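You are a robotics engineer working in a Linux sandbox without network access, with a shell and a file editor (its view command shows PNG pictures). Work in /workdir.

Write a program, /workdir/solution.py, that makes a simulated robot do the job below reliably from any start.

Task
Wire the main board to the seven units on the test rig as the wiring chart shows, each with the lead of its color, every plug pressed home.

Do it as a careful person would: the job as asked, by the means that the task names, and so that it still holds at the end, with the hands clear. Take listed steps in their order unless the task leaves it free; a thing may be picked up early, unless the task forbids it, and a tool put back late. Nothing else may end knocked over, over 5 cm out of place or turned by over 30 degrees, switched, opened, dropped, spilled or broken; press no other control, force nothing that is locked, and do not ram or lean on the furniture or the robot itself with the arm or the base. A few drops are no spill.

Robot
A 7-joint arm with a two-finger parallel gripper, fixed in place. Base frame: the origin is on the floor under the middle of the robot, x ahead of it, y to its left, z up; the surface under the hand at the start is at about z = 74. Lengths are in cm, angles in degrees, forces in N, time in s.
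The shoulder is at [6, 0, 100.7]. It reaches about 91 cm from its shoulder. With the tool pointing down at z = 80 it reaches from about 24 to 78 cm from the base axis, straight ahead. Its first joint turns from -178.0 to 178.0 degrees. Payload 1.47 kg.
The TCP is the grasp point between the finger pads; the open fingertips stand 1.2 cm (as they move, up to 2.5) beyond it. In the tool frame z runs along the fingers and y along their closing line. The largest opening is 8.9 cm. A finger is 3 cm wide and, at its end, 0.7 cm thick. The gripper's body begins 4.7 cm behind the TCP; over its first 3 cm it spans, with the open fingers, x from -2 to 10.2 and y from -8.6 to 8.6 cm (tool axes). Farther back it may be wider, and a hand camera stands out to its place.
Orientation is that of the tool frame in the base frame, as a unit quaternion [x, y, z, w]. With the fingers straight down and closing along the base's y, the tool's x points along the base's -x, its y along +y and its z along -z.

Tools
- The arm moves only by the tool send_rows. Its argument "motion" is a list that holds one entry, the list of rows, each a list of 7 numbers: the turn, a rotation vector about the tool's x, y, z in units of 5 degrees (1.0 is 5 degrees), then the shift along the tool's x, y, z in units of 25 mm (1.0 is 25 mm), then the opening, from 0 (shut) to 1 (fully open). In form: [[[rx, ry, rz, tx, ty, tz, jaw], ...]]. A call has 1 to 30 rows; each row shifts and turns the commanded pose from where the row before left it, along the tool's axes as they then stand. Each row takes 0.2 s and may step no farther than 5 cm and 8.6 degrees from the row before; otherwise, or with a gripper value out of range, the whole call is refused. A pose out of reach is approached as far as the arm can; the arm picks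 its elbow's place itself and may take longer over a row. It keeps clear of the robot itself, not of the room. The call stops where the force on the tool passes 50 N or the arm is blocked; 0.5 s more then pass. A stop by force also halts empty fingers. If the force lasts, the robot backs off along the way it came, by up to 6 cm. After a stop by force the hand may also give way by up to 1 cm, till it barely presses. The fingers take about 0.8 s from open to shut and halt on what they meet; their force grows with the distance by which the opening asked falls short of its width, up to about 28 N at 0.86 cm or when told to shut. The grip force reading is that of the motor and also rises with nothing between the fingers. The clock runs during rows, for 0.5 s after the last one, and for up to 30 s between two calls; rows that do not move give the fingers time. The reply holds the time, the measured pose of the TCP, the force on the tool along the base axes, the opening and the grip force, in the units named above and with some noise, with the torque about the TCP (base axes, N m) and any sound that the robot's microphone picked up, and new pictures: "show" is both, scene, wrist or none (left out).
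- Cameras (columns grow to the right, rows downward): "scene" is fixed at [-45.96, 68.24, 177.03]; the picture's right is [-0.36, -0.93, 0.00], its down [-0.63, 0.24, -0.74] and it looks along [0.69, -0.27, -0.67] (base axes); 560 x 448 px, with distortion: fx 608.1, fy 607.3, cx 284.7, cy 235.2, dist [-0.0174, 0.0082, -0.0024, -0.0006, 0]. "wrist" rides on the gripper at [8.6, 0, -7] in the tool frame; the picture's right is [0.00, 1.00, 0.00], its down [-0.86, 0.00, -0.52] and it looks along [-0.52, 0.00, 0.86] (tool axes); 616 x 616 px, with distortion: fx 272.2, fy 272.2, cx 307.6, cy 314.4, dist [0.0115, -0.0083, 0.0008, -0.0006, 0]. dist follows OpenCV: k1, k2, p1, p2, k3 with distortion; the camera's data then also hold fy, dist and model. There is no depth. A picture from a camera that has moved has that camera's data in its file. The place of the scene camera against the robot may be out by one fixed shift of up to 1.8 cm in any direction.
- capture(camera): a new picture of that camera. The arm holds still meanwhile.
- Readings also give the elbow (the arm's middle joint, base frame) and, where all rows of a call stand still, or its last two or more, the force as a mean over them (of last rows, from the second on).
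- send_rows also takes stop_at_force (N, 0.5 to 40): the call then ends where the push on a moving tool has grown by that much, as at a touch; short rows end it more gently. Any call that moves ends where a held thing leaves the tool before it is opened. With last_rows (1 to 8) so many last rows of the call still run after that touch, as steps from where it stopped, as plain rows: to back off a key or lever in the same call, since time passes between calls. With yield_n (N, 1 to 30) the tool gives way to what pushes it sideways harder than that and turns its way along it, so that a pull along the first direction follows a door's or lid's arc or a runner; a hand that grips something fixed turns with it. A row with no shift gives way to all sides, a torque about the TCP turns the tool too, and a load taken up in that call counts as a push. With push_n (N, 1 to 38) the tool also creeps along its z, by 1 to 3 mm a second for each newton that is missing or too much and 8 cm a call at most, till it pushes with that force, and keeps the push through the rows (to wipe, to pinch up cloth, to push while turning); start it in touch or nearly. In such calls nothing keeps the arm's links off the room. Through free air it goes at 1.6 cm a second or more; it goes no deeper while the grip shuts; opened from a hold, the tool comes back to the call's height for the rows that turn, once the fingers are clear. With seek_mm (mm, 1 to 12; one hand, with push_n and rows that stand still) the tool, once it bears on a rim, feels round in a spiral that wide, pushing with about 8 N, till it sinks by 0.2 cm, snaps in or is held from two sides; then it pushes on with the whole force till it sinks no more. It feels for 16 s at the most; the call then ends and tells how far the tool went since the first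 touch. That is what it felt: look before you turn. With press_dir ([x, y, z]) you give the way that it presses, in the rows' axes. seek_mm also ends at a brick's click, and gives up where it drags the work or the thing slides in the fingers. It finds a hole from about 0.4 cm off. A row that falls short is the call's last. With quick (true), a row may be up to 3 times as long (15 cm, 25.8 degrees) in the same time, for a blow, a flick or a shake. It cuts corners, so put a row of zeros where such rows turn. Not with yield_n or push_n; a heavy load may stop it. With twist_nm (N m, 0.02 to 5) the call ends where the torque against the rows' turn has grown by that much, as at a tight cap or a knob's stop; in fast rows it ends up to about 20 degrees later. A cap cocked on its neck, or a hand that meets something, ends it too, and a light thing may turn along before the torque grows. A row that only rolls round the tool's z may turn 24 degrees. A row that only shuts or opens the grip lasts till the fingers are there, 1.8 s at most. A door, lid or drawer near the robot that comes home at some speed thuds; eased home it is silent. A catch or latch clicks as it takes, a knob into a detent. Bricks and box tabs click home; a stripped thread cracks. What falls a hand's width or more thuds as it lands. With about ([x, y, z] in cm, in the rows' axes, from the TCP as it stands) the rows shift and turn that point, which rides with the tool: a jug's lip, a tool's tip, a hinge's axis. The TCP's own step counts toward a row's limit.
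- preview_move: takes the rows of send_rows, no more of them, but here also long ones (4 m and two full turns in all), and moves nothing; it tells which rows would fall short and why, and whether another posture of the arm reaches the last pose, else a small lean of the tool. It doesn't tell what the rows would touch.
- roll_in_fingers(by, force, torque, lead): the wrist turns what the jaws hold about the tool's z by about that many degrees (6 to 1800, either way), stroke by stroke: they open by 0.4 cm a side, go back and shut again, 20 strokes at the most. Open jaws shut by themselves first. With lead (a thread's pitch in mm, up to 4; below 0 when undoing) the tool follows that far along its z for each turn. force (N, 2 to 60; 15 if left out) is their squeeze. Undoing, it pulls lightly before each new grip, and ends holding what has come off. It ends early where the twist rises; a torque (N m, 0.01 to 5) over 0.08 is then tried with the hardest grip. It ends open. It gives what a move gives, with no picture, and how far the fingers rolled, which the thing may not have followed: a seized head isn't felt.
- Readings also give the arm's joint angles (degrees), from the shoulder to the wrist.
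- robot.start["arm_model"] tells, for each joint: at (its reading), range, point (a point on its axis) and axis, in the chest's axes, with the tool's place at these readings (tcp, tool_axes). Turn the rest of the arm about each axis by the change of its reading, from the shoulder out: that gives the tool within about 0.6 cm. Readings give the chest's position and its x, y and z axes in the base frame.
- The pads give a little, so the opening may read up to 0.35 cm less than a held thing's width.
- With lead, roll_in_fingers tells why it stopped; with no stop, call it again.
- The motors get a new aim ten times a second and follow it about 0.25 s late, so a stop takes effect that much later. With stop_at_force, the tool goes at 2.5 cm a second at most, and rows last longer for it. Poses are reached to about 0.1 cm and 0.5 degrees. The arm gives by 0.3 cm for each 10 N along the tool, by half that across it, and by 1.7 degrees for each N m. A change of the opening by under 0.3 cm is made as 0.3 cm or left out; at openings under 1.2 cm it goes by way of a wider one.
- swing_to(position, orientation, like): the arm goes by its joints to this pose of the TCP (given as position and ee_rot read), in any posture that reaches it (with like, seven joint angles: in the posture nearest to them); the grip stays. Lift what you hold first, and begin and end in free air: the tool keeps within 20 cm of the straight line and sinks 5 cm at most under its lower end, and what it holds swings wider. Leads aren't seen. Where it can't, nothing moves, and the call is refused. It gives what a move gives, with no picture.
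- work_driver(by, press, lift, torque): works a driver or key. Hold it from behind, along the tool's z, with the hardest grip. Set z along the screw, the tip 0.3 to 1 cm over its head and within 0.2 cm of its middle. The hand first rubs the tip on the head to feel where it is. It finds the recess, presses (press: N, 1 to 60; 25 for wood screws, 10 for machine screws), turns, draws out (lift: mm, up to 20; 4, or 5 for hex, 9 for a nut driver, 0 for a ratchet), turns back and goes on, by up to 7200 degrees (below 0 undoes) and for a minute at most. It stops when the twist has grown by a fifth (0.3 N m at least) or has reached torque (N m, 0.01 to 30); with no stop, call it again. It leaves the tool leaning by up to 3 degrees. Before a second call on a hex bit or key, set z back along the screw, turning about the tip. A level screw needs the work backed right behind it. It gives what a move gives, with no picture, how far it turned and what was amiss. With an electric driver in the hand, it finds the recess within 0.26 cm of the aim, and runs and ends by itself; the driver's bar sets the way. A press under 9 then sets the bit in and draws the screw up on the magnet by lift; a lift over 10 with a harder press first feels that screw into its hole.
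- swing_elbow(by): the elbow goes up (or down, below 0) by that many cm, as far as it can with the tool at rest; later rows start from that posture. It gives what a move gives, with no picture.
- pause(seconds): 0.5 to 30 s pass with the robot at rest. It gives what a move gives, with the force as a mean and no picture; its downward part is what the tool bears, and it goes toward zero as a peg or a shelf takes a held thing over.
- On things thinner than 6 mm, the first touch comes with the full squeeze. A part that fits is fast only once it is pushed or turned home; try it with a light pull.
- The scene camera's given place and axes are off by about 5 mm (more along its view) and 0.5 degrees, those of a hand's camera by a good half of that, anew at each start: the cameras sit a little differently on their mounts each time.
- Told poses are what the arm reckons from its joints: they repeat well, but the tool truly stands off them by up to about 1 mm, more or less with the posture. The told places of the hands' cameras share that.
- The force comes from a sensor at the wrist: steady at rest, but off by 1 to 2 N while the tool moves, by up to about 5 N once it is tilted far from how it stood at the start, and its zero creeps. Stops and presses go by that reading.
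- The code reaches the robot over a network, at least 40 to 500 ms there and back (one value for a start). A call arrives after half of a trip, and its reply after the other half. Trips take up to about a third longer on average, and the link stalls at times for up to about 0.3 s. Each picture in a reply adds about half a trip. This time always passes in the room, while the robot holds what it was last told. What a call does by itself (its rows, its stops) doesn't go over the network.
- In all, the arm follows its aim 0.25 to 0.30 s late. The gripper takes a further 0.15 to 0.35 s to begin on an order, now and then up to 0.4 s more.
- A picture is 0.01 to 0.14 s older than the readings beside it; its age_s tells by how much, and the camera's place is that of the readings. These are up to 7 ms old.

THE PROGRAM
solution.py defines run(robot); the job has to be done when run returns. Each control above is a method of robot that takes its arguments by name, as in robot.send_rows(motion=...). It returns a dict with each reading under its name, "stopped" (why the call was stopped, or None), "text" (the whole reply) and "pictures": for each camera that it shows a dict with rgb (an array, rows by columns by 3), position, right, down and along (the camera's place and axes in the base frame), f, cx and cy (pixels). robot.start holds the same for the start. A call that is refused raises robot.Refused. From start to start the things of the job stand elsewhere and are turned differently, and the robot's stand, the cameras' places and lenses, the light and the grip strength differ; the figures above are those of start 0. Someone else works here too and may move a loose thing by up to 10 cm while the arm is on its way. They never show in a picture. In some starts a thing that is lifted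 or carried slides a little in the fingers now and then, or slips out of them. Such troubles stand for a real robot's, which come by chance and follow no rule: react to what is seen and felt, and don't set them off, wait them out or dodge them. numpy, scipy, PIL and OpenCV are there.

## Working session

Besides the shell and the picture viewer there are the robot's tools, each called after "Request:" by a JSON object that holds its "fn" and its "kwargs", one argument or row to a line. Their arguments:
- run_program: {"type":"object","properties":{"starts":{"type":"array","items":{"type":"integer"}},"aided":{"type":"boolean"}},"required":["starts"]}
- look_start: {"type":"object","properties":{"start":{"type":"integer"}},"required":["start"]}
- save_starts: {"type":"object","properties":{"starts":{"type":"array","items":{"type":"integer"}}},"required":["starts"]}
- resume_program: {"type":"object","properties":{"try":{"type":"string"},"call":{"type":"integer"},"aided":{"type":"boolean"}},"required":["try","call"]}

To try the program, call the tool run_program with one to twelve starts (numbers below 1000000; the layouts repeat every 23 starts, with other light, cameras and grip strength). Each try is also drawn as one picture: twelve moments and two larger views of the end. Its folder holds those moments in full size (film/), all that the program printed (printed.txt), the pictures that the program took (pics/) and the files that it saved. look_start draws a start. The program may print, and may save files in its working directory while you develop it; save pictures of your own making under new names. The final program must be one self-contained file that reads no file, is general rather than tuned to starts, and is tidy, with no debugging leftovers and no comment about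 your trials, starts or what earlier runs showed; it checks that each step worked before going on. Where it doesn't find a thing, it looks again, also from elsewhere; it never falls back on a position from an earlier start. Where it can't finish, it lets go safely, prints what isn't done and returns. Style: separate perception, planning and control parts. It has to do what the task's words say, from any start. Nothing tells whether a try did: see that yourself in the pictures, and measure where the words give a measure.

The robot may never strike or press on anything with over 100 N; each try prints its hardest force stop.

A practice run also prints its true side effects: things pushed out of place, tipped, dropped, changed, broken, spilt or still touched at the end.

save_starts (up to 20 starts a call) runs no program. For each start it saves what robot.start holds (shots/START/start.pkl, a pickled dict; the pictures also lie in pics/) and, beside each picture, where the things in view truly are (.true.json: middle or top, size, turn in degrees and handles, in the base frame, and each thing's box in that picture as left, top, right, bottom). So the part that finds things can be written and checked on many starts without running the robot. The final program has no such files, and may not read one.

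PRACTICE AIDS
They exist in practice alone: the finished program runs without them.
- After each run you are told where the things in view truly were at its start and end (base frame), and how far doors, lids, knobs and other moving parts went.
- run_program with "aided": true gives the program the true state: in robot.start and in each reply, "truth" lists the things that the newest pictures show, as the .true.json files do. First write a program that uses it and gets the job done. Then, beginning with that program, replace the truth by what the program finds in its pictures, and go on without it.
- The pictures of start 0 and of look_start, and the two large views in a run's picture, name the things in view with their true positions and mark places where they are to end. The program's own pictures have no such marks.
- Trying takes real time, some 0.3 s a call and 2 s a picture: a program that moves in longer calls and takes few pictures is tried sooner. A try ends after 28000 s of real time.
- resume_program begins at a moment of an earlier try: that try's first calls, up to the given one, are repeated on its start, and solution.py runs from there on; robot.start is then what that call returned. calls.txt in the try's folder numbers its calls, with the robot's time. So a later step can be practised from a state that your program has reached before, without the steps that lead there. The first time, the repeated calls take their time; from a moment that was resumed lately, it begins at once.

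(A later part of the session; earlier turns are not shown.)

```bash
cd /workdir; sed -n 285,305p src/e_job.py; cat src/c_plan.py
```

```text
        offset = (grip.plug @ grip.hold).inverse() @ self.arm.pose
        if np.linalg.norm(offset.p) > 0.2 or angle_between(offset.R, np.eye(3)) > 6:
            self.arm.move([grip.plug @ grip.hold])
        self.arm.jaws(0)
        self.confirm(lead, grip, 0.22)
        self.trail = [self.arm.pose]

    def take_seated(self, lead, socket, ways_for):
        """Takes hold of a plug in its socket, in a grip and posture that suit one of the ways."""
        for grip in seated_grips(self.bench.rig, lead, socket, self.bench.room):
            tool, self.arm.opening = grip.plug @ grip.hold, grip.opening
            if any(self.arm.reach([tool.at([0, 0, -6]), tool] + tool_path(grip, way)) for way in ways_for(grip)):
                if self.arm.feel(tool, 0.5, 8):
                    self.draw_back()
                    self.arm.rise()
                    continue
                self.arm.clasp(grip.width)
                return self.confirm(lead, grip, 0.7)
        raise Setback(f"the arm finds no grip on the seated {lead.colour} plug")

    def confirm(self, lead, grip, tolerance):


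# ---------------------------------------------------------------- planning: looks, grips and ways

CAMERA = np.array([8.6, 0.0, -7.0])     # the hand camera's place in the tool frame
CAMERA_DIP = 31.1                       # the angle between its view and the fingers
CORD_HEIGHT = 19.0                      # from this height on the fingers are clear of the cords' arches
TRAVEL_HEIGHT = 27.0                    # the tool crosses the bench this high
HANG_HEIGHT = 30.0                      # a plug held this high lifts the lead's other plug off the bench
PIN_TIP = (ROUND_BODY[2] + PIN_LENGTH) * UP

# `plug` is the plug's pose with its x toward the camera, and `hold` the tool's pose in that frame.
Grip = namedtuple("Grip", "plug hold width opening")
# How far the tool may lean from square to a plug and be set back toward its cord; how high it stays over the bench.
Manner = namedtuple("Manner", "leans backs floor")


def gaze(target, distance, side, tilt, slant=0.0, above=10.0, roll=0.0):
    """The tool pose from which the camera sees the target `above` degrees over the picture's middle.

    The camera is on the hand's `side` (a heading) and stands `tilt` degrees out that way from the target's
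    vertical, and `slant` degrees across; `roll` turns the hand about the line of sight."""
    def leaning(degrees):
        return -UP * np.cos(np.radians(degrees)) - level(side) * np.sin(np.radians(degrees))

    R = axes(leaning(tilt + above - CAMERA_DIP), level(side))
    swing = Pose(target, turn(level(side), slant) @ turn(leaning(tilt), roll))
    return swing @ Pose(-distance * leaning(tilt) - R @ CAMERA, R)


def overreach(tool):
    """The level shift by which the wrist is farther from the shoulder than a slightly bent arm reaches."""
    wrist = tool.out(HAND[0, :3]) - SHOULDER
    reach = 61 + 7 * np.linalg.norm(np.cross(unit(wrist), tool.R[:, 2]))
    return unit(wrist * [1, 1, 0]) * max(np.hypot(*wrist[:2]) - np.sqrt(max(reach ** 2 - wrist[2] ** 2, 0)), 0)


def drawn_in(tool):
    """A pose high over the bench, brought within reach."""
    return tool.moved(-overreach(tool)) if tool.p[2] > BENCH_Z + CORD_HEIGHT + 3 else tool


def raised(tool):
    return drawn_in(tool.moved(UP * max(BENCH_Z + TRAVEL_HEIGHT - tool.p[2], 0)))


def stereo_ways(target, side):
    """Pairs of tool poses that see the target from two directions, the handiest first."""
    for distance, aside in itertools.product((21, 28, 35), (0, 40, -40, 90, -90, 180)):
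        for tilt, slants in itertools.product((-12, 10, -30), ((-22, 22), (-40, 0), (40, 0))):
            yield [gaze(target, distance, side + aside, tilt, slant) for slant in slants]


def hold(depth, lean):
    """The tool in the frame of a plug `depth` thick: it leans back over the cord, fingers behind the front face."""
    R = turn([0, 1, 0], lean - 90)
    corner = np.array([0.22 - depth / 2, 0, ROUND_BODY[2] - 0.25 - FINGER_WIDTH * np.cos(np.radians(lean))])
    return Pose(corner + FINGER_WIDTH / 2 * R[:, 0] - FINGER_REACH * R[:, 2], R)


def grips(lead, plug, manner, room):
    """The grips on a plug for which the hand has room, the best first."""
    (leans, backs, floor), found = manner, []
    for back, quarter, twist, (rank, lean) in itertools.product(backs, range(4), (0, 12, -12, 25, -25), enumerate(leans)):
        depth, width = 2 * np.roll(lead.body[:2], quarter)
        frame = plug.turned(UP, 90 * quarter + twist)
        relative = hold(depth, lean).moved(-back * UP)
        slope = abs(frame.R[2, 1])
        if (frame @ relative).R[2, 2] > -0.25 or slope > 0.6 or frame.R[2, 0] < -0.3:
            continue
        for play, least in itertools.product((1.6, 0.9, 0.5), (-0.5, 0.0, 0.3)):
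            tips = (frame @ relative).out([[x, y * (width + play + 1.4) / 2, FINGER_REACH] for x in (-1.5, 1.5) for y in (-1, 1)])
            lift = max((BENCH_Z + floor - tips[:, 2].min()) / max(frame.R[2, 0], 0.4), least)
            grip = Grip(frame, relative.moved([lift, 0, 0]), width, width + play)
            tool = frame @ grip.hold
            if lift < floor + 0.25 and np.linalg.norm(overreach(tool)) < 4.5 and room.hand_gap(tool, grip.opening) > 0.05:
                found.append((0.3 * rank + abs(twist) / 10 + max(lift, 4 * lift) + 2 * slope + 1.6 - play + back, grip))
                break
    return [grip for _, grip in sorted(found, key=lambda item: item[0])]


def squared(grip, tool):
    """The grip as it stands once the fingers have shut at this pose, centring the plug and squaring it up."""
    plug = tool.inverse() @ grip.plug
    along = unit(plug.R[:, 2] * [1, 0, 1])
    plug = Pose(plug.p * [1, 0, 1], axes(along, np.cross([0, 1, 0], along)))
    return grip._replace(plug=tool @ plug, hold=plug.inverse())


def to_plug_in(plug, kinked):
    """How to take a plug that is to be pushed in. The hand must clear a reared plug's cord, or one that is `kinked`."""
    best = 68 if dip_of(plug) < 3 and not kinked else np.clip(48 + dip_of(plug) / 2, 53, 68)
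    return Manner([lean for lean in best + np.array([0, -6, 6, -12, -18, 12]) if 46 < lean < 75], (0,), 0.17)


def to_carry(over_cords):
    """How to take a plug that is only carried, with the fingers clear of a cord beside it if need be."""
    return Manner((20, 0, 40, 60, 70), (0, 0.7, 1.3), 0.55 if over_cords else 0.17)


def overhangs(rig, socket, tool, room):
    """Whether the hand would lean over the plug in the next socket, or its camera come down close upon a plug."""
    camera = tool.out(CAMERA)
    side = unit(rig.into(camera)[:2] - SOCKETS[socket, :2])[0]
    beside = socket + int(np.sign(side))
    return (abs(side) > 0.6 and beside in room.boxes and beside // COUNT == socket // COUNT) or room.plugs().box_gap(camera) < 2.3


def seats(rig, socket, lead, grip, sides, room, careful):
    """The plug's poses in a socket for which the hand has room, with the camera toward each of `sides`."""
    for side in sides:
        if lead.body is FLAT_BODY and side % 180 != (0 if grip.width > 1.5 else 90):
            continue
        seat = rig @ Pose(SOCKETS[socket] + UP * lead.body[2], plug_axes(side, 90))
        if not (careful and overhangs(rig, socket, seat @ grip.hold, room)) and all(
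                room.hand_gap(seat @ grip.hold, grip.width + play) > 0.05 for play in (0, 0.8)):
            yield seat


def seated_grips(rig, lead, socket, room):
    """The grips on a plug that stands in its socket, from the front if possible."""
    others = Room({name: box for name, box in room.boxes.items() if name != socket})
    for side, lean in itertools.product((-90, -60, -120, 0, 180, 90), (50, 58, 66) if socket < COUNT else (68, 62, 74)):
        depth, width = 2 * np.roll(lead.body[:2], 1 if side % 180 else 0)
        grip = Grip(None, hold(depth, lean).moved(-0.2 * UP), width, 2.7)
        for seat in seats(rig, socket, lead, grip, [side], others, True):
            yield grip._replace(plug=seat)


def attitude(plug):
    """The heading toward which a plug tips, and how far it dips."""
    yaw = heading(plug.R[:, 1]) + 90
    return yaw, float(np.degrees(np.arctan2(-plug.R[2, 2], plug.R[:, 2] @ level(yaw))))


def upright(plug):
    return plug.R[2, 2] < -0.75


def sweep(stops):
    """Plug poses through stops given as position, heading and dip, which all change evenly."""
    poses = [Pose(stops[0][0], plug_axes(*stops[0][1:]))]
    for first, second in zip(stops, stops[1:]):
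        count = int(np.ceil((abs(second[1] - first[1]) + abs(second[2] - first[2]) + 1) / 35))
        for share in np.arange(1, count + 1) / count:
            place, yaw, dip = (a + share * (b - a) for a, b in zip(first, second))
            poses.append(Pose(place, plug_axes(yaw, dip)))
    return poses


def turns(start, goal):
    """The goal heading as reached from the start by the short and, unless it is far, by the long way round."""
    short = wrap(goal - start)
    return [start + short] + ([start + short - np.sign(short) * 360] if abs(short) > 90 else [])


def above(place, height):
    return np.r_[place[:2], BENCH_Z + height]


def hoist(rig, plug, tail):
    """Stops that lift a plug till its lead hangs free, without dragging its `tail` far, and take it to the front."""
    yaw, dip = attitude(plug)
    over = plug.p + 0.55 * (tail - plug.p)
    along, away, _ = rig.into(over)
    if on_rig(rig, tail):
        height, route = HANG_HEIGHT + 8, [(along, -14)]
    else:
        along = np.sign(along) * max(abs(along), 31)
        height, route = HANG_HEIGHT, [(along, away), (np.sign(along) * 29, -12)] if away > -7 else []
    return ([(plug.p + 5 * UP, yaw, dip), (above(over, height - 5), yaw, 25), (above(over, height), yaw, 25)]
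            + [(rig.out([*place, height]), yaw, 25) for place in route])


def laying_ways(rig, first_stops, outward, landing, last_stops):
    """Ways that set a hanging lead's free plug down at `landing` and draw the cord out toward `outward`."""
    yaw, place = first_stops[-1][1], rig.out([*landing, 0]) + 7 * outward * rig.R[:, 0]
    for drawing in turns(yaw, heading(outward * rig.R[:, 0])):
        yield sweep(first_stops + [(above(place, HANG_HEIGHT), drawing, 25), (above(place, HANG_HEIGHT - 7), drawing, 25)]
                    + last_stops(drawing))


def outer_side(lead):
    """The direction from the middle of the board's row toward the lead's socket."""
    return 1 if lead.board >= COUNT // 2 else -1


def ways_to_board(rig, lead, grip, first_stops, room, careful):
    """Ways into the board's socket that leave the other plug lying in front of the rig."""
    along, outer = SOCKETS[lead.board, 0], outer_side(lead)
    either = abs(along) < (1 if careful else 8)
    for swing, outward in itertools.product((0, 30, 60, 90), (outer, -outer) if either else (outer,)):
        for seat in seats(rig, lead.board, lead, grip, [-90 + outward * (90 - swing)], room, careful):
            def last_stops(drawing):
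                yaw = drawing + wrap(attitude(seat)[0] - drawing + outward) - outward
                return [(rig.out([along - 3 * outward, -9, 17]), (drawing + yaw) / 2, 55), (seat.p + 7 * UP, yaw, 90)]

            for way in laying_ways(rig, first_stops, outward, (along - 18 * outward, -16.5), last_stops):
                yield way + [seat]


def lying(rig, lead, grip, place):
    """The middle of the held plug just before it lies on the bench at a place in the rig's frame."""
    return rig.out([*place, lead.body[:2].sum() - grip.width / 2 + 0.15])


def ways_to_bench(rig, lead, grip, first_stops):
    """Ways that lay the whole lead out along the free strip in front of the rig."""
    for outward in (outer_side(lead), -outer_side(lead)):
        end = lying(rig, lead, grip, (13 * outward, -13.5))
        yield from laying_ways(rig, first_stops, outward, (-19 * outward, -12),
                               lambda drawing: [(end + 4 * UP, drawing, 0), (end, drawing, 0)])


def ways_aside(rig, lead, grip, anchor):
    """Ways that lay the free plug of a lead that is seated in `anchor` on another part of the strip."""
    yaw, dip = attitude(grip.plug)
    start, base = grip.plug.p, SOCKETS[anchor]
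    places = [(base[0] + across, -14 + base[1] / 3) for across in (-15, 15, -7, 7)]
    for end in sorted((lying(rig, lead, grip, place) for place in places if abs(place[0]) < 21),
                      key=lambda end: abs(np.linalg.norm(end - start) - 14)):
        goal = yaw + wrap(heading(end - rig.out(base)) - yaw)
        height = 17 if on_rig(rig, start) else 6
        yield sweep([(above(start, height), yaw, dip), (above(end, height), goal, 15), (end + 2 * UP, goal, 0), (end, goal, 0)])


def ways_across(rig, lead, grip, anchor, socket, room, careful):
    """Ways that take the free plug of a lead that is seated in `anchor` into its other socket.

    A hand that has to lean back toward the anchor passes behind it, lest the cord loop round the fingers."""
    yaw, dip = attitude(grip.plug)
    toward = np.sign(SOCKETS[socket, 0] - SOCKETS[anchor, 0]) or 1
    for swing in (0, 30, -30, 60, 90, -60, -90, 180):
        for seat in seats(rig, socket, lead, grip, [-90 + toward * swing], room, careful):
            middle = (grip.plug.p + rig.out(SOCKETS[anchor]) + seat.p) / 3
            first = 0.6 * grip.plug.p + 0.4 * middle
            if swing == -90:
                first, middle = rig.out(SOCKETS[anchor] + [[-8 * toward, -8, 0], [-4 * toward, 6, 0]])
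            for goal in turns(yaw, attitude(seat)[0]):
                yield sweep([(grip.plug.p + 4 * UP, yaw, dip), (above(first, 14), yaw + 0.15 * (goal - yaw), max(dip, 40)),
                             (above(middle, 19), yaw + 0.7 * (goal - yaw), 80), (above(seat.p, 17), goal, 90)]) + [seat]


def pressing_pose(seat, grip, rock=0.0):
    """The tool's pose for the push: the plug tips back a little, which sets the gripped patch right over its pin."""
    return seat.at(PIN_TIP).turned([0, 1, 0], 3 + rock).at(-PIN_TIP) @ grip.hold


def rocking(seat, grip, room):
    """The turns by which a plug that sticks is rocked about its pin, without the hand coming down on other plugs."""
    angles = [angle for angle in (-4, -8, -12, -16, -8, -2, 3, 8, 0)
              if angle >= 0 or room.plugs().hand_gap(pressing_pose(seat, grip, angle)) > -0.3]
    return [step for step in np.diff(angles, prepend=0) if step]


def winding(seat, grip, room, heights):
    """Tool poses that wind a held plug down over its seat, eight to a turn and as wide as there is room.

    A cord that crosses over the socket then slips off the plug's face instead of being pinched under it."""
    def gap(plug):
        return min(room.hand_gap(plug @ grip.hold, grip.width), room.gap(plug.p) - 1.1)

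    for index, height in enumerate(heights):
        centre = seat.moved(UP * height)
        least = min(gap(centre) - 0.02, 0.25)
        wider = (centre.moved(share * min(1.0 + height / 5, 1.8) * level(45 * index)) for share in (1, 0.7, 0.4, 0))
        yield next(plug for plug in wider if gap(plug) >= least) @ grip.hold


def pecks():
    """Offsets along the plug's x and y at which its pin is tried on a socket, the likeliest first."""
    spots = [(0.2 * (along + across % 2 / 2), 0.17 * across) for along in range(-3, 4) for across in range(-2, 3)]
    return sorted(spots, key=lambda spot: np.hypot(spot[0], 1.3 * spot[1]))[:23]


def withdrawal(tool, height=CORD_HEIGHT):
    """Back along the fingers from a plug that has been let go, till they are out of the cords, and up."""
    clear = tool.at([0, 0, -np.clip((BENCH_Z + height - tool.p[2]) / max(-tool.R[2, 2], 0.1), 0.3, 15)])
    return [clear, raised(clear)]


def tool_path(grip, way):
    """The tool's poses for taking the plug along its way and leaving it at the end."""
    path = [drawn_in(pose @ grip.hold) for pose in way]
    return path + (withdrawal(path[-1]) if upright(way[-1]) else [raised(path[-1])])


def furnish(room, rig):
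    """Enters the rig and the wall behind it."""
    room.put("plate", rig, [-22.6, -7.1, 0], [22.6, 14.1, 0.85])
    room.put("board", rig, [-14.1, -6.4, 0], [14.1, 2.5, 2.9])
    room.put("board sockets", rig, [-12.1, -1.3, 0], [12.1, 1.3, 3.8])
    room.put("units", rig, [-22.4, 3.5, 0], [22.4, 13.5, 3.45])
    room.put("motors", rig, [-21.5, 8.9, 0], [21.5, 13.5, 5.0])
    room.put("wall", rig, [-120, 44, 0], [120, 70, 120])


def in_detail(room, rig):
    """The room with the rig's parts entered one by one, for fingers that reach in among them."""
    parts = Room({name: box for name, box in room.boxes.items() if name not in ("board sockets", "units", "motors")})
    parts.put("board", rig, [-14.1, -6.4, 0], [14.1, 2.3, 1.85])
    parts.put("labels", rig, [-22.4, 3.5, 0], [22.4, 5.4, 3.45])
    for along in (-6.2, 6.2):
        parts.put(("capacitors", along), rig, [along - 1.1, -5.4, 0], [along + 1.1, -4.4, 2.9])
    for socket, place in enumerate(SOCKETS):
        top = rig.at(place)
        parts.put(("socket", socket), top, [-1.3, -1.3, -3], [1.3, 1.3, 0])
        if socket >= COUNT:
            parts.put(("unit", socket), top, [-2.1, 1.8, -3], [2.1, 6.2, 0])
        if socket in room.boxes:
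            parts.put(("cord", socket), top, [-0.9, -0.9, 3.3], [0.9, 0.9, 5.1])
    return parts


def put_chart(room, chart, doubt):
    room.put("chart", chart, [-21.3 - doubt, 0, -4], [21.3 + doubt, 30.3 + doubt, 0.3 + doubt])
    room.put("chart stand", Pose(chart.p, axes(UP, chart.R[:, 0])), [-21.3, 0, 0], [21.3, 24, 1])
    room.put("chart back", Pose(chart.p, axes(UP, chart.R[:, 0])), [-21.3, 12, 0], [21.3, 24, 22])


def put_arch(room, rig, lead):
    ends = SOCKETS[[lead.board, lead.unit], 0]
    room.put(lead.colour, rig, [ends.min() - 5, -4, 0], [ends.max() + 5, 14, CORD_HEIGHT])


def put_plug(room, name, lead, plug):
    room.put(name, plug, -lead.body - BOOT_LENGTH * UP, lead.body + PIN_LENGTH * UP)
```

```bash
cd /workdir; for r in 71 74 77; do echo "== $r"; cut -c1-260 runs/028_start$r/log.txt; done; sed -n '/orB/,$p' runs/028_start92/log.txt | tail -1; tail -22 runs/028_start92/log.txt | cut -c1-260; tail -18 runs/028_start73/log.txt | cut -c1-260
```

```text
== 71
[14 23s] rig [44.62 -8.8  73.52] -89.8 mount [-0.39  0.05  0.79] [-0.52  0.98 -0.1 ] grip None b1 r0 p4f y3 w2f g6f o5 
[19 32s] scan (36, 6) red:(31,20)(32,-7) purple:(39,-13)(46,14) yellow:(24,-15)(27,13)
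[23 40s] scan (-36, 6) blue:(-32,22)(-29,-6) white:(-29,16c)(-24,-12) green:(-53,-7)(-44,20) orange:(-37,-18)(-35,10)
[23 40s] == connect_board yellow
[27 49s]   inspect yellow [27.  13.8  1.2] [81. -0.  0.] h 0.0 
[36 63s]   grasped lean 62 w 1.4 open 3.0 tipx -0.62 width 1.41 N 27.7 
[41 81s]   carried side 180 w 1.41 
[52 99s]    press 1.29/0 1.27/7 1.25/12 1.22/19
[59 108s]    press 1.30/-0 1.26/5 1.21/11 1.19/17
[66 118s]    press 1.32/-0 1.26/6 1.25/12 1.21/20
[74 128s]    press 1.40/-0 1.23/3 1.20/8 1.18/17
[81 138s]    press 1.34/0 1.26/5 1.23/12 1.21/17
[88 148s]    press 1.33/-0 1.24/4 1.21/12 1.20/17
[95 157s]    press 1.30/-0 1.26/5 1.23/12 1.22/17
[102 167s]    press 1.33/-0 1.23/5 1.20/11 1.18/17
[128 204s]    press 1.35/0 1.21/4 1.19/8 1.11/16 1.08/20 0.85/20 0.66/16r-4 0.56/20 0.27/16r-4 0.04/17 -0.09/19 -0.10/28 -0.38/22r-4 -0.64/21r-4 -0.65/12r+8 -0.65/20 -0.65/26 -0.52/22r+6 -0.40/24r+5 -0.20/25r+5 -0.52/21r-8 -0.53/29 -0.53/37
[129 204s] SETBACK peck the plug has given way in the fingers w 1.41 q [-67.  14.  67. 141. -55.  48. -47.]
[137 226s] scan (36, 6) red:(32,-7)(31,20) purple:(39,-13)(46,14) yellow:(23,-13)(26,13)
[137 226s] == connect_board yellow
[139 228s] scan (36, 6) red:(32,-7)(31,20) purple:(40,-14)(46,14) yellow:(23,-13)(26,13)
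[143 235s]   inspect yellow [25.8 13.1  2. ] [  53.   39. -127.] h 0.0 
[153 253s]   grasped lean 53 w 1.4 open 3.0 tipx -1.03 width 1.41 N 28.1 
[158 272s]   carried side 0 w 1.41 
[174 297s]    press 0.95/0 0.83/3 0.68/5 0.52/8 0.43/13 0.38/15 0.02/11snap -0.00/18 -0.01/23
[174 297s]   HOME off [ 0.11  0.09 -0.01]
[179 310s] == connect_other_end yellow
[184 318s]   inspect yellow [-14.7 -11.    1.2] [-90.  -0.   0.] h 0.0 
[189 324s] end [3] sounds snap cpu 17
== 74
[10 21s] rig [ 54.77 -18.97  73.99] -90.0 mount [0.26 0.02 0.23] [-0.07  0.17  0.04] grip None b1 r0 p4f y3 w2f g6f o5 
[15 31s] scan (36, 6) red:(24,-12)(33,15)b0.6 purple:(40,-17)(39,12) yellow:(30,-8)(26,20)
[19 38s] scan (-36, 6) blue:(-39,-15)(-39,13) white:(-28,17)(-27,-11) green:(-44,11)(-49,-17) orange:(-35,-11)(-33,18)
[19 38s] == connect_board yellow
[23 49s]   inspect yellow [26.1 20.3  0.7] [99. -0.  0.] h 0.0 
[32 68s]   grasped lean 62 w 1.4 open 3.0 tipx -0.69 width 1.4 N 27.6 
[37 88s]   carried side 0 w 1.4 
[54 118s]    press 1.01/0 0.79/3 0.72/5 0.55/8 0.48/11 0.43/14 0.35/16 0.03/14snap 0.02/19 0.01/24
[54 118s]   HOME off [ 0.05  0.05 -0.04]
[59 131s] == connect_other_end yellow
[64 140s]   inspect yellow [-15.2  -9.5   0.7] [-87.  -0.  90.] h 0.0 
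[69 148s] end [3] sounds snap cpu 11
== 77
[10 18s] rig [ 54.67 -19.08  74.01] -90.1 mount [-0.04 -0.11 -0.48] [-0.05  0.16  0.08] grip None b1 r0 p4f y3 w2f g6f o5 
[15 27s] scan (36, 6) red:(33,-16)(34,12) purple:(38,-16)(41,13) yellow:(27,-8)(28,20)
[19 33s] scan (-36, 6) blue:(-41,-14)(-39,15) white:(-28,13)(-23,-15) green:(-44,-8)(-48,20) orange:(-32,19c)(-31,-10)
[19 33s] == connect_board yellow
[23 42s]   inspect yellow [28.6 20.   0.7] [86. -0. 90.] h 0.0 
[29 49s]   grasped lean 68 w 1.4 open 3.0 tipx -0.60 width 1.41 N 22.0 
[34 67s]   carried side 180 w 1.41 
[51 94s]    press 0.95/0 0.81/3 0.74/5 0.58/8 0.48/12 0.41/14 0.02/10snap 0.02/16 0.01/19 -0.01/24
[51 94s]   HOME off [ 0.05  0.03 -0.02]
[55 104s] == connect_other_end yellow
[60 112s]   inspect yellow [14.9 -9.3  0.7] [-95.  -0.   0.] h 0.0 
[65 119s] end [3] sounds snap cpu 11
[562 1117s]   inspect orange [-39.9  16.9   0.7] [105.  -0.   0.] h 0.0 
[570 1130s]   grasped lean 62 w 1.4 open 3.0 tipx -0.53 width 1.43 N 22.8 
[575 1149s]   carried side 0 w 1.4 
[592 1178s]    press 0.89/1 0.76/4 0.68/7 0.54/9 0.49/12 0.41/15 0.03/17snap 0.03/17 0.01/20 -0.05/23
[592 1178s]   HOME off [ 0.13 -0.1   0.04]
[597 1190s] == connect_other_end orange
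[602 1200s]   inspect orange [ -5.7 -13.3   1. ] [-109.   15.   96.] h 0.0 
[610 1214s]   grasped lean 55 w 1.4 open 3.0 tipx -0.86 width 1.43 N 22.8 
[612 1219s]   carried side 270 w 1.4 
[632 1252s]    press 1.24/0 1.11/1 1.10/5 1.09/7 1.07/11 1.01/13 0.76/13 0.74/16 0.71/19 0.67/22 0.09/17snapr-4 0.09/19 0.08/22
[632 1252s]   HOME off [-0.13  0.04 -0.13]
[649 1281s] check blJ 0.8 blU 0.6 reJ 0.8 reU 0.7 puJ 0.8 puU 0.6 yeJ 0.8 yeU 0.2 whJ 0.5 whU 0.1 grJ 0.8 grU 0.8 orJ 0.9 orU 0.5 | out []
[649 1281s] == press_again white
[661 1305s]   clasp moved [-0.08  0.05  0.03] [-0.   0.1  0. ] [0.2, -0.8, 2.0]
[661 1305s]   took seated white 4 lean 50 w 1.2 open 2.7 tipx -0.80 side 270 width 1.2
[672 1322s]    press 0.21/5 0.18/10 0.16/13 0.13/17 -0.04/19 -0.15/19 -0.33/23 -0.33/27 -0.33/32
[678 1336s] == press_again orange
[687 1353s]   clasp moved [-0.02 -0.04 -0.01] [ 0.2 -0.2 -0.1] [-0.2, -1.0, 1.8]
[687 1353s]   took seated orange 6 lean 50 w 1.4 open 2.7 tipx -0.48 side 270 width 1.4
[700 1373s]    press 0.20/4 0.19/10 0.17/13 0.13/19 0.10/22 0.07/25 0.01/28 -0.10/29 -0.63/25 -0.65/29 -0.81/30
[720 1409s] check blJ 0.8 blU 0.6 reJ 0.8 reU 0.7 puJ 0.8 puU 0.6 yeJ 0.8 yeU 0.3 whJ 0.5 whU 0.1 grJ 0.8 grU 0.8 orJ 0.9 orU 0.5 | out []
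[720 1409s] end [0, 1, 2, 3, 4, 5, 6, 7, 8, 9, 10, 11, 12, 13] sounds snapsnapsnapsnapsnapsnapsnapsnapsnapsnapsnapsnapsnapsnap cpu 89
[587 1098s]   HOME off [ 0.08 -0.05 -0.08]
[591 1109s] == connect_other_end orange
[596 1117s]   inspect orange [ -5.4 -13.    1. ] [-106.   14.   94.] h 0.0 
[606 1138s]   grasped lean 55 w 1.4 open 3.0 tipx -0.95 width 1.44 N 28.3 
[608 1143s]   carried side -90 w 1.4 
[626 1172s]    press 1.09/0 1.00/3 0.84/5 0.80/9 0.78/13 0.70/16 0.62/19 0.58/23 0.07/17snapr-4 0.05/20 0.03/24
[626 1172s]   HOME off [-0.03 -0.07 -0.08]
[646 1204s] check blJ 0.9 blU 0.8 reJ 0.9 reU 0.7 puJ 0.9 puU 0.6 yeJ 0.9 yeU 0.5 whJ 0.4 whU 0.4 grJ 0.8 grU 0.6 orJ 0.8 orU 0.6 | out []
[646 1204s] == press_again blue
[657 1226s]   clasp moved [-0.01  0.02 -0.01] [-0.1  0.1 -0.1] [-0.2, -0.2, 1.8]
[657 1226s]   took seated blue 0 lean 50 w 1.4 open 2.7 tipx -0.55 side 270 width 1.4
[664 1236s]    press 0.21/7 0.19/16 0.11/21 0.07/26 0.04/31
[670 1249s] == press_again white
[681 1270s]   clasp moved [ 0.02  0.03 -0.06] [-0.1  0.   0. ] [-0.2, -0.3, 1.6]
[681 1270s]   took seated white 4 lean 50 w 1.2 open 2.7 tipx -0.70 side 270 width 1.21
[693 1287s]    press 0.19/5 0.18/9 0.16/13 0.12/19 0.08/21 -0.06/22 -0.21/23 -0.43/23 -0.48/27 -0.48/32
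[712 1318s] check blJ 0.9 blU 0.8 reJ 0.9 reU 0.7 puJ 0.9 puU 0.6 yeJ 0.9 yeU 0.5 whJ 0.4 whU 0.4 grJ 0.8 grU 0.6 orJ 0.8 orU 0.6 | out []
[712 1318s] end [0, 1, 2, 3, 4, 5, 6, 7, 8, 9, 10, 11, 12, 13] sounds snapsnapsnapsnapsnapsnapthudsnapsnapsnapsnapsnapsnapsnapsnap cpu 85
```

```bash
cd /workdir; cat tmp/s1.py; ls runs/028_start7{1,4,7}/*.pkl runs/028_start{80,98}/*.pkl | tr '\n' ' '; tail -3 runs/028_start74/calls.txt | cut -c1-600; tail -4 runs/028_start80/log.txt runs/028_start98/log.txt
```

```text
exec(open('/workdir/tmp/t10.py').read())
import sys
out=sys.argv[1]; cols=int(sys.argv[2]); sc=float(sys.argv[3]); L=[]
for a in sys.argv[4:]:
    run,ns=a.split(':')
    for n in ns.split(','):
        V=vs(run); n=int(n); n=V[n] if n<0 else max(k for k in V if k<=n)
        im=cv2.resize(loadv(run,n).rgb[...,::-1].copy(),None,fx=sc,fy=sc,interpolation=cv2.INTER_AREA if sc<1 else cv2.INTER_CUBIC)
        cv2.putText(im,f'{run[-7:]} {n}',(3,14),0,0.5,(0,255,255),1); L.append(im)
while len(L)%cols: L.append(L[0]*0)
cv2.imwrite(out,np.vstack([np.hstack(L[i:i+cols]) for i in range(0,len(L),cols)]))
runs/028_start71/v004.pkl runs/028_start71/v006.pkl runs/028_start71/v010.pkl runs/028_start71/v014.pkl runs/028_start71/v019.pkl runs/028_start71/v023.pkl runs/028_start71/v025.pkl runs/028_start71/v027.pkl runs/028_start71/v033.pkl runs/028_start71/v035.pkl runs/028_start71/v041.pkl runs/028_start71/v045.pkl runs/028_start71/v067.pkl runs/028_start71/v129.pkl runs/028_start71/v137.pkl runs/028_start71/v139.pkl runs/028_start71/v141.pkl runs/028_start71/v143.pkl runs/028_start71/v150.pkl runs/028_start71/v152.pkl runs/028_start71/v158.pkl runs/028_start71/v162.pkl runs/028_start71/v182.pkl runs/028_start71/v184.pkl runs/028_start71/v187.pkl runs/028_start71/v189.pkl runs/028_start74/v004.pkl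 runs/028_start74/v006.pkl runs/028_start74/v008.pkl runs/028_start74/v010.pkl runs/028_start74/v015.pkl runs/028_start74/v019.pkl runs/028_start74/v021.pkl runs/028_start74/v023.pkl runs/028_start74/v029.pkl runs/028_start74/v031.pkl runs/028_start74/v037.pkl runs/028_start74/v041.pkl runs/028_start74/v062.pkl runs/028_start74/v064.pkl runs/028_start74/v067.pkl runs/028_start74/v069.pkl runs/028_start77/v004.pkl runs/028_start77/v006.pkl runs/028_start77/v008.pkl runs/028_start77/v010.pkl runs/028_start77/v015.pkl runs/028_start77/v019.pkl runs/028_start77/v021.pkl runs/028_start77/v023.pkl runs/028_start77/v026.pkl runs/028_start77/v028.pkl runs/028_start77/v034.pkl runs/028_start77/v038.pkl runs/028_start77/v058.pkl runs/028_start77/v060.pkl runs/028_start77/v063.pkl runs/028_start77/v065.pkl runs/028_start80/v003.pkl runs/028_start80/v005.pkl runs/028_start80/v007.pkl runs/028_start80/v011.pkl runs/028_start80/v015.pkl runs/028_start80/v017.pkl runs/028_start80/v019.pkl runs/028_start80/v021.pkl runs/028_start80/v027.pkl runs/028_start80/v029.pkl runs/028_start80/v035.pkl runs/028_start80/v039.pkl runs/028_start80/v059.pkl runs/028_start80/v061.pkl runs/028_start80/v064.pkl runs/028_start80/v066.pkl runs/028_start98/v003.pkl runs/028_start98/v005.pkl runs/028_start98/v007.pkl runs/028_start98/v009.pkl runs/028_start98/v013.pkl runs/028_start98/v015.pkl runs/028_start98/v017.pkl runs/028_start98/v019.pkl runs/028_start98/v024.pkl runs/028_start98/v026.pkl runs/028_start98/v032.pkl runs/028_start98/v036.pkl runs/028_start98/v055.pkl runs/028_start98/v057.pkl runs/028_start98/v062.pkl runs/028_start98/v064.pkl 78 145.3 s capture
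79 147.6 s send_rows
80 147.8 s capturetail: option used in invalid context -- 4
```

```bash
cd /workdir; python tmp/s1.py tmp/o.png 4 0.7 028_start74:64,67,69 028_start71:189 028_start77:63,65 028_start80:66 028_start98:64; for r in 80 98; do tail -n 4 runs/028_start$r/log.txt; done; ls runs/028_start74; cat runs/028_start74/printed.txt | tail -20
```

```text
[52 125s]   HOME off [-0.02 -0.07 -0.05]
[56 136s] == connect_other_end yellow
[61 147s]   inspect yellow [-15.2 -10.9   0.7] [-91.   0.  90.] h 0.0 
[66 157s] end [3] sounds snap cpu 10
[48 97s]   HOME off [ 0.05  0.12 -0.09]
[52 108s] == connect_other_end yellow
[57 116s]   inspect yellow [14.7 -9.2  0.6] [-96.  -0.  90.] h 0.0 
[64 126s] end [3] sounds snap cpu 10
calls.txt
film
film.png
log.txt
pics
printed.txt
solution.py
v004.pkl
v006.pkl
v008.pkl
v010.pkl
v015.pkl
v019.pkl
v021.pkl
v023.pkl
v029.pkl
v031.pkl
v037.pkl
v041.pkl
v062.pkl
v064.pkl
v067.pkl
v069.pkl
                                ~~~~~~~~~~~~~~^^^^^^^^^^^^^^^^^^^^^^^^^^^^^^^^^^^^^^^^^^^^^^^^^^^^
  File "solution.py", line 2051, in f
    try: r=g(self,*a,**k)
           ~^^^^^^^^^^^^^
  File "solution.py", line 1656, in take
    self.grasp(lead, grip)
    ~~~~~~~~~~^^^^^^^^^^^^
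  File "solution.py", line 2051, in f
    try: r=g(self,*a,**k)
           ~^^^^^^^^^^^^^
  File "solution.py", line 1672, in grasp
    if self.arm.feel(grip.plug @ grip.hold, 0.5, 8):
       ~~~~~~~~~~~~~^^^^^^^^^^^^^^^^^^^^^^^^^^^^^^^
  File "solution.py", line 2057, in f
    if post: post(self,r,*a,**k)
             ~~~~^^^^^^^^^^^^^^^
  File "solution.py", line 2079, in <lambda>
    _wrap(Arm,'feel',post=lambda s,r,g,st,f:r and (f>5 or f==3.5) and _S['job'].bench.look() and _log('  FELT' if f>5 else '  HOOK',_S['job'].bench.rig.into(s.pose.p).round(1),(s.pose.p-g.p),_S['job'].bench.rig.R.T@_S['last']['ft_force']))
                                                                                                                                                                                                                       ~~~~~~~~~~^^^^^^^^^^^^
KeyError: 'ft_force'
```

View /workdir/tmp/o.png

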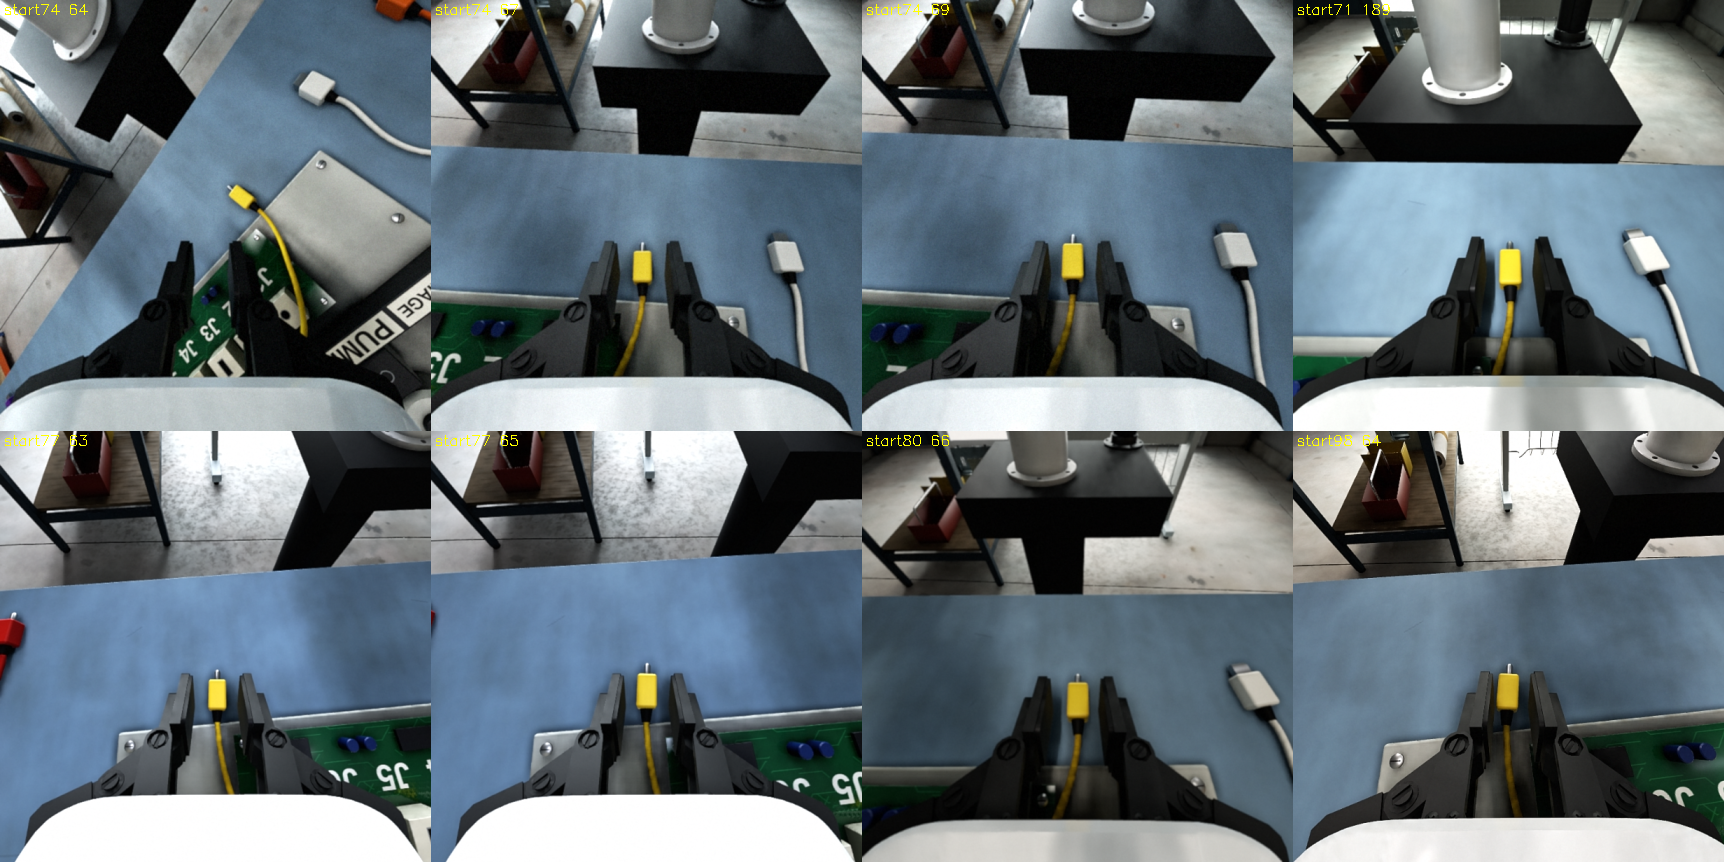

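```bash
cd /workdir; head -1 runs/028_start76/log.txt; sed -n '/connect_other_end green/,$p' runs/028_start76/log.txt | cut -c1-250; python tmp/s1.py tmp/o.png 4 0.7 028_start71:35,41,45,67,129,152,158,162
```

```text
[11 19s] rig [54.61 -9.16 74.27] -89.8 mount [0.08 0.19 0.29] [ 0.05 -0.1  -0.02] grip None b1 r0 p4f y3 w2f g6f o5 
[232 443s] == connect_other_end green
[237 451s]   inspect green [ -9.2 -12.4   0.8] [-112.   24.   -0.] h 0.0 
[243 462s]   grasped lean 60 w 1.8 open 3.4 tipx -0.87 width 1.79 N 27.9 
[244 465s]   > stopped in row 7: the held thing left the tool; the commanded pose is now the measured one heard None F [-1.6, -0.7, -0.3] w 0.0
[244 465s] SETBACK carry the arm was stopped: stopped in row 7: the held thing left the tool; the commanded pose is now the measured one w 0.0 q [ 100.  -38. -102.  114.  -26.   82. -139.]
[246 467s] == connect_other_end green
[252 477s]   inspect green [ -6.5 -14.    0.6] [-99.  14.   0.] h 0.0 
[261 497s]   grasped lean 55 w 1.8 open 3.4 tipx -0.86 width 1.79 N 27.6 
[263 502s]   carried side 180 w 1.79 
[276 524s]    press 1.08/0 0.98/3 0.97/7 0.97/11 0.96/14 0.94/18
[291 545s]    press 1.06/0 0.94/3 0.93/6 0.92/10 0.90/14 0.69/15 0.56/14 0.48/18 0.43/20 0.04/17snap 0.03/21
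[291 545s]   HOME off [-0.19 -0.06 -0.07]
[299 562s] scan (-36, 6) blue:(-39,10)(-40,-18) orange:(-30,-4)(-35,25)
[299 562s] == connect_board purple
[303 571s]   inspect purple [38.8 13.6  0.3] [95. -0.  0.] h 0.0 
[311 583s]   grasped lean 68 w 1.8 open 3.4 tipx -0.44 width 1.79 N 27.7 
[316 600s]   carried side 180 w 1.79 
[333 628s]    press 1.07/0 0.91/3 0.85/8 0.79/13 0.67/15 0.63/19 0.56/22 -0.04/12snapr-4 -0.05/17 -0.13/22
[333 628s]   HOME off [0.04 0.01 0.1 ]
[337 639s] == connect_other_end purple
[345 654s]   inspect purple [11.8 -9.1  1. ] [-102.   20.   90.] h 0.0 
[355 673s]   grasped lean 58 w 1.2 open 2.8 tipx -0.66 width 1.21 N 28.2 
[357 678s]   carried side -90 w 1.21 
[373 704s]    press 0.87/1 0.79/4 0.68/6 0.54/8 0.45/11 0.39/14 0.01/10snap 0.01/16 -0.00/22
[373 704s]   HOME off [-0.05  0.03 -0.04]
[382 723s] scan (36, 6) red:(31,-4)(33,25)
[382 723s] == connect_board red
[389 737s]   inspect red [33.8 25.   0.4] [82.  0. 90.] h 0.0 
[397 751s]   grasped lean 68 w 1.4 open 3.0 tipx -0.45 width 1.4 N 28.0 
[402 770s]   carried side 180 w 1.4 
[431 816s]    press 0.85/-0 0.69/2 0.67/6 0.65/11 0.59/14 0.55/17 0.43/19 0.33/21 0.06/21r-4 -0.09/20r-4 -0.26/20r-4 -0.38/23 -0.42/26r-4 -0.37/19r+8 -0.38/24 -0.42/18r+6 -0.43/23 -0.44/19r+5 -0.47/23 -0.42/21r+5 -0.45/25r-8 -0.46/30
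[432 816s] SETBACK peck the plug has given way in the fingers w 1.4 q [ -6.  20.  14. 121. -33.  47. -59.]
[443 843s] scan (36, 6) red:(30,-4)(34,24)
[443 843s] == connect_board red
[445 845s] scan (36, 6) red:(30,-4)(34,24)
[449 853s]   inspect red [33.8 23.6  0.8] [80. 16. 80.] h 0.0 
[455 863s]   grasped lean 53 w 1.4 open 3.0 tipx -0.93 width 1.4 N 28.1 
[460 882s]   carried side 180 w 1.4 
[472 902s]    press 0.96/0 0.92/4 0.92/9 0.91/15 0.90/19
[485 920s]    press 0.99/0 0.83/4 0.68/6 0.63/9 0.46/11 0.44/14 0.36/19 -0.02/16snap -0.02/20 -0.04/25
[485 920s]   HOME off [-0.27  0.01  0.01]
[490 933s] == connect_other_end red
[496 942s]   inspect red [  7.3 -10.1   0.9] [-103.   28. -179.] h 0.0 
[505 961s]   grasped lean 62 w 1.4 open 3.0 tipx -0.87 width 1.4 N 27.7 
[507 966s]   carried side -90 w 1.4 
[524 993s]    press 1.23/0 1.15/4 1.15/8 1.13/13 1.07/16 1.04/18 1.02/20 0.91/19r-4 0.90/23 0.79/23r-4
[533 1005s]    press 0.91/0 0.76/2 0.75/8 0.75/12 0.71/17
[546 1024s]    press 1.25/0 1.00/-0 0.95/4 0.92/8 0.89/13 0.84/16 0.80/18 0.81/21 0.72/20r-4 0.62/19r-4
[556 1038s]    press 0.86/-0 0.57/-0 0.55/4 0.54/10 0.53/13 0.50/16 0.47/18
[569 1057s]    press 1.10/0 0.82/0 0.75/2 0.73/8 0.72/13 0.69/15 0.62/18 0.59/20 0.49/20r-4 0.45/19r-4
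[579 1071s]    press 0.93/0 0.64/0 0.38/0 0.35/3 0.34/8 0.32/13 0.29/17
[590 1087s]    press 0.99/0 0.70/0 0.52/0 0.32/2 0.31/7 0.30/11 0.29/15 0.27/18
[601 1102s]    press 0.90/-0 0.58/0 0.39/-0 0.28/3 0.27/7 0.26/11 0.25/16
[618 1126s]    press 1.35/0 1.10/0 0.80/0 0.64/1 0.62/6 0.61/10 0.53/15 0.47/17 0.43/18 0.36/20 0.34/22 0.27/20r-4 0.22/22r-4 0.18/24r-4
[635 1151s]    press 1.10/0 0.86/0 0.63/-0 0.34/0 0.15/2 0.14/7 0.13/11 -0.01/14 -0.10/15 -0.10/16 -0.13/21 -0.15/19r-4 -0.15/23 -0.16/23r-4
[647 1168s]    press 0.93/0 0.61/0 0.40/0 0.14/-0 -0.13/0 -0.24/2 -0.29/7 -0.34/13 -0.35/17
[647 1168s] SETBACK peck the plug has given way in the fingers w 1.4 q [ -32.   27.   40.  126.  -70.   19. -114.]
[654 1187s] == connect_other_end red
[661 1200s]   inspect red [ 5.2 -8.2  1.1] [-147.   19.  136.] h 0.0 
[669 1216s]   grasped lean 52 w 1.4 open 3.0 tipx -0.28 width 1.44 N 27.7 
[670 1218s]   > stopped in row 7: the held thing left the tool; the commanded pose is now the measured one heard None F [-1.5, -0.4, -0.5] w 0.0
[670 1218s] SETBACK carry the arm was stopped: stopped in row 7: the held thing left the tool; the commanded pose is now the measured one w 0.0 q [  97.  -60.  -98.  105.  -42.   90. -124.]
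[674 1224s] == connect_other_end red
[680 1236s]   inspect red [ 2.4 -8.7  0.8] [-160.    5. -149.] h 0.0 
[690 1254s]   > stopped in row 2: the held thing left the tool; the commanded pose is now the measured one heard None F [0.8, -0.6, -0.2] w 0.0
[690 1254s] SETBACK grasp the arm was stopped: stopped in row 2: the held thing left the tool; the commanded pose is now the measured one w 0.0 q [-112.   52.   69.  145.  -32.   22. -138.]
[692 1257s] == connect_other_end red
[698 1267s]   inspect red [ 1.8 -8.2  0.4] [-168.   -0.   90.] h 0.0 
[698 1267s]   no grip
[705 1283s] end [1, 2, 3, 4, 5, 9, 10, 11, 13] sounds snapsnapsnapsnapsnapsnapsnapsnapsnap cpu 79
```

View /workdir/tmp/o.png

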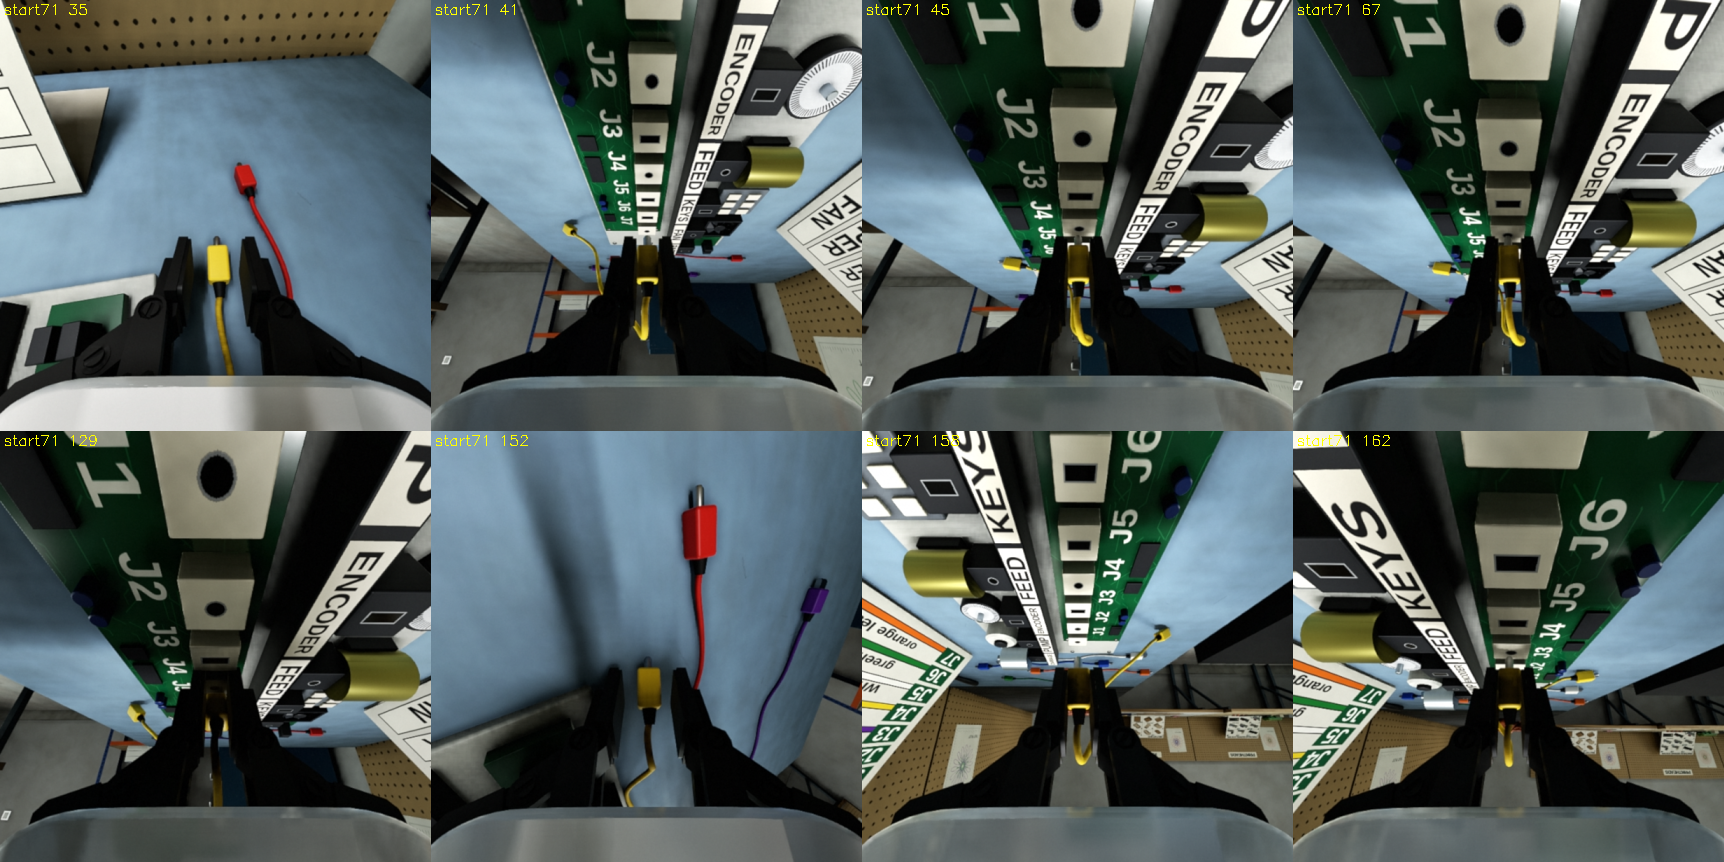

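Request:
{"fn": "save_starts", "kwargs": {
  "starts": [71]
}}

```text
shots/71: start.pkl, pics/000_scene.true.json, pics/000_wrist.true.json
```

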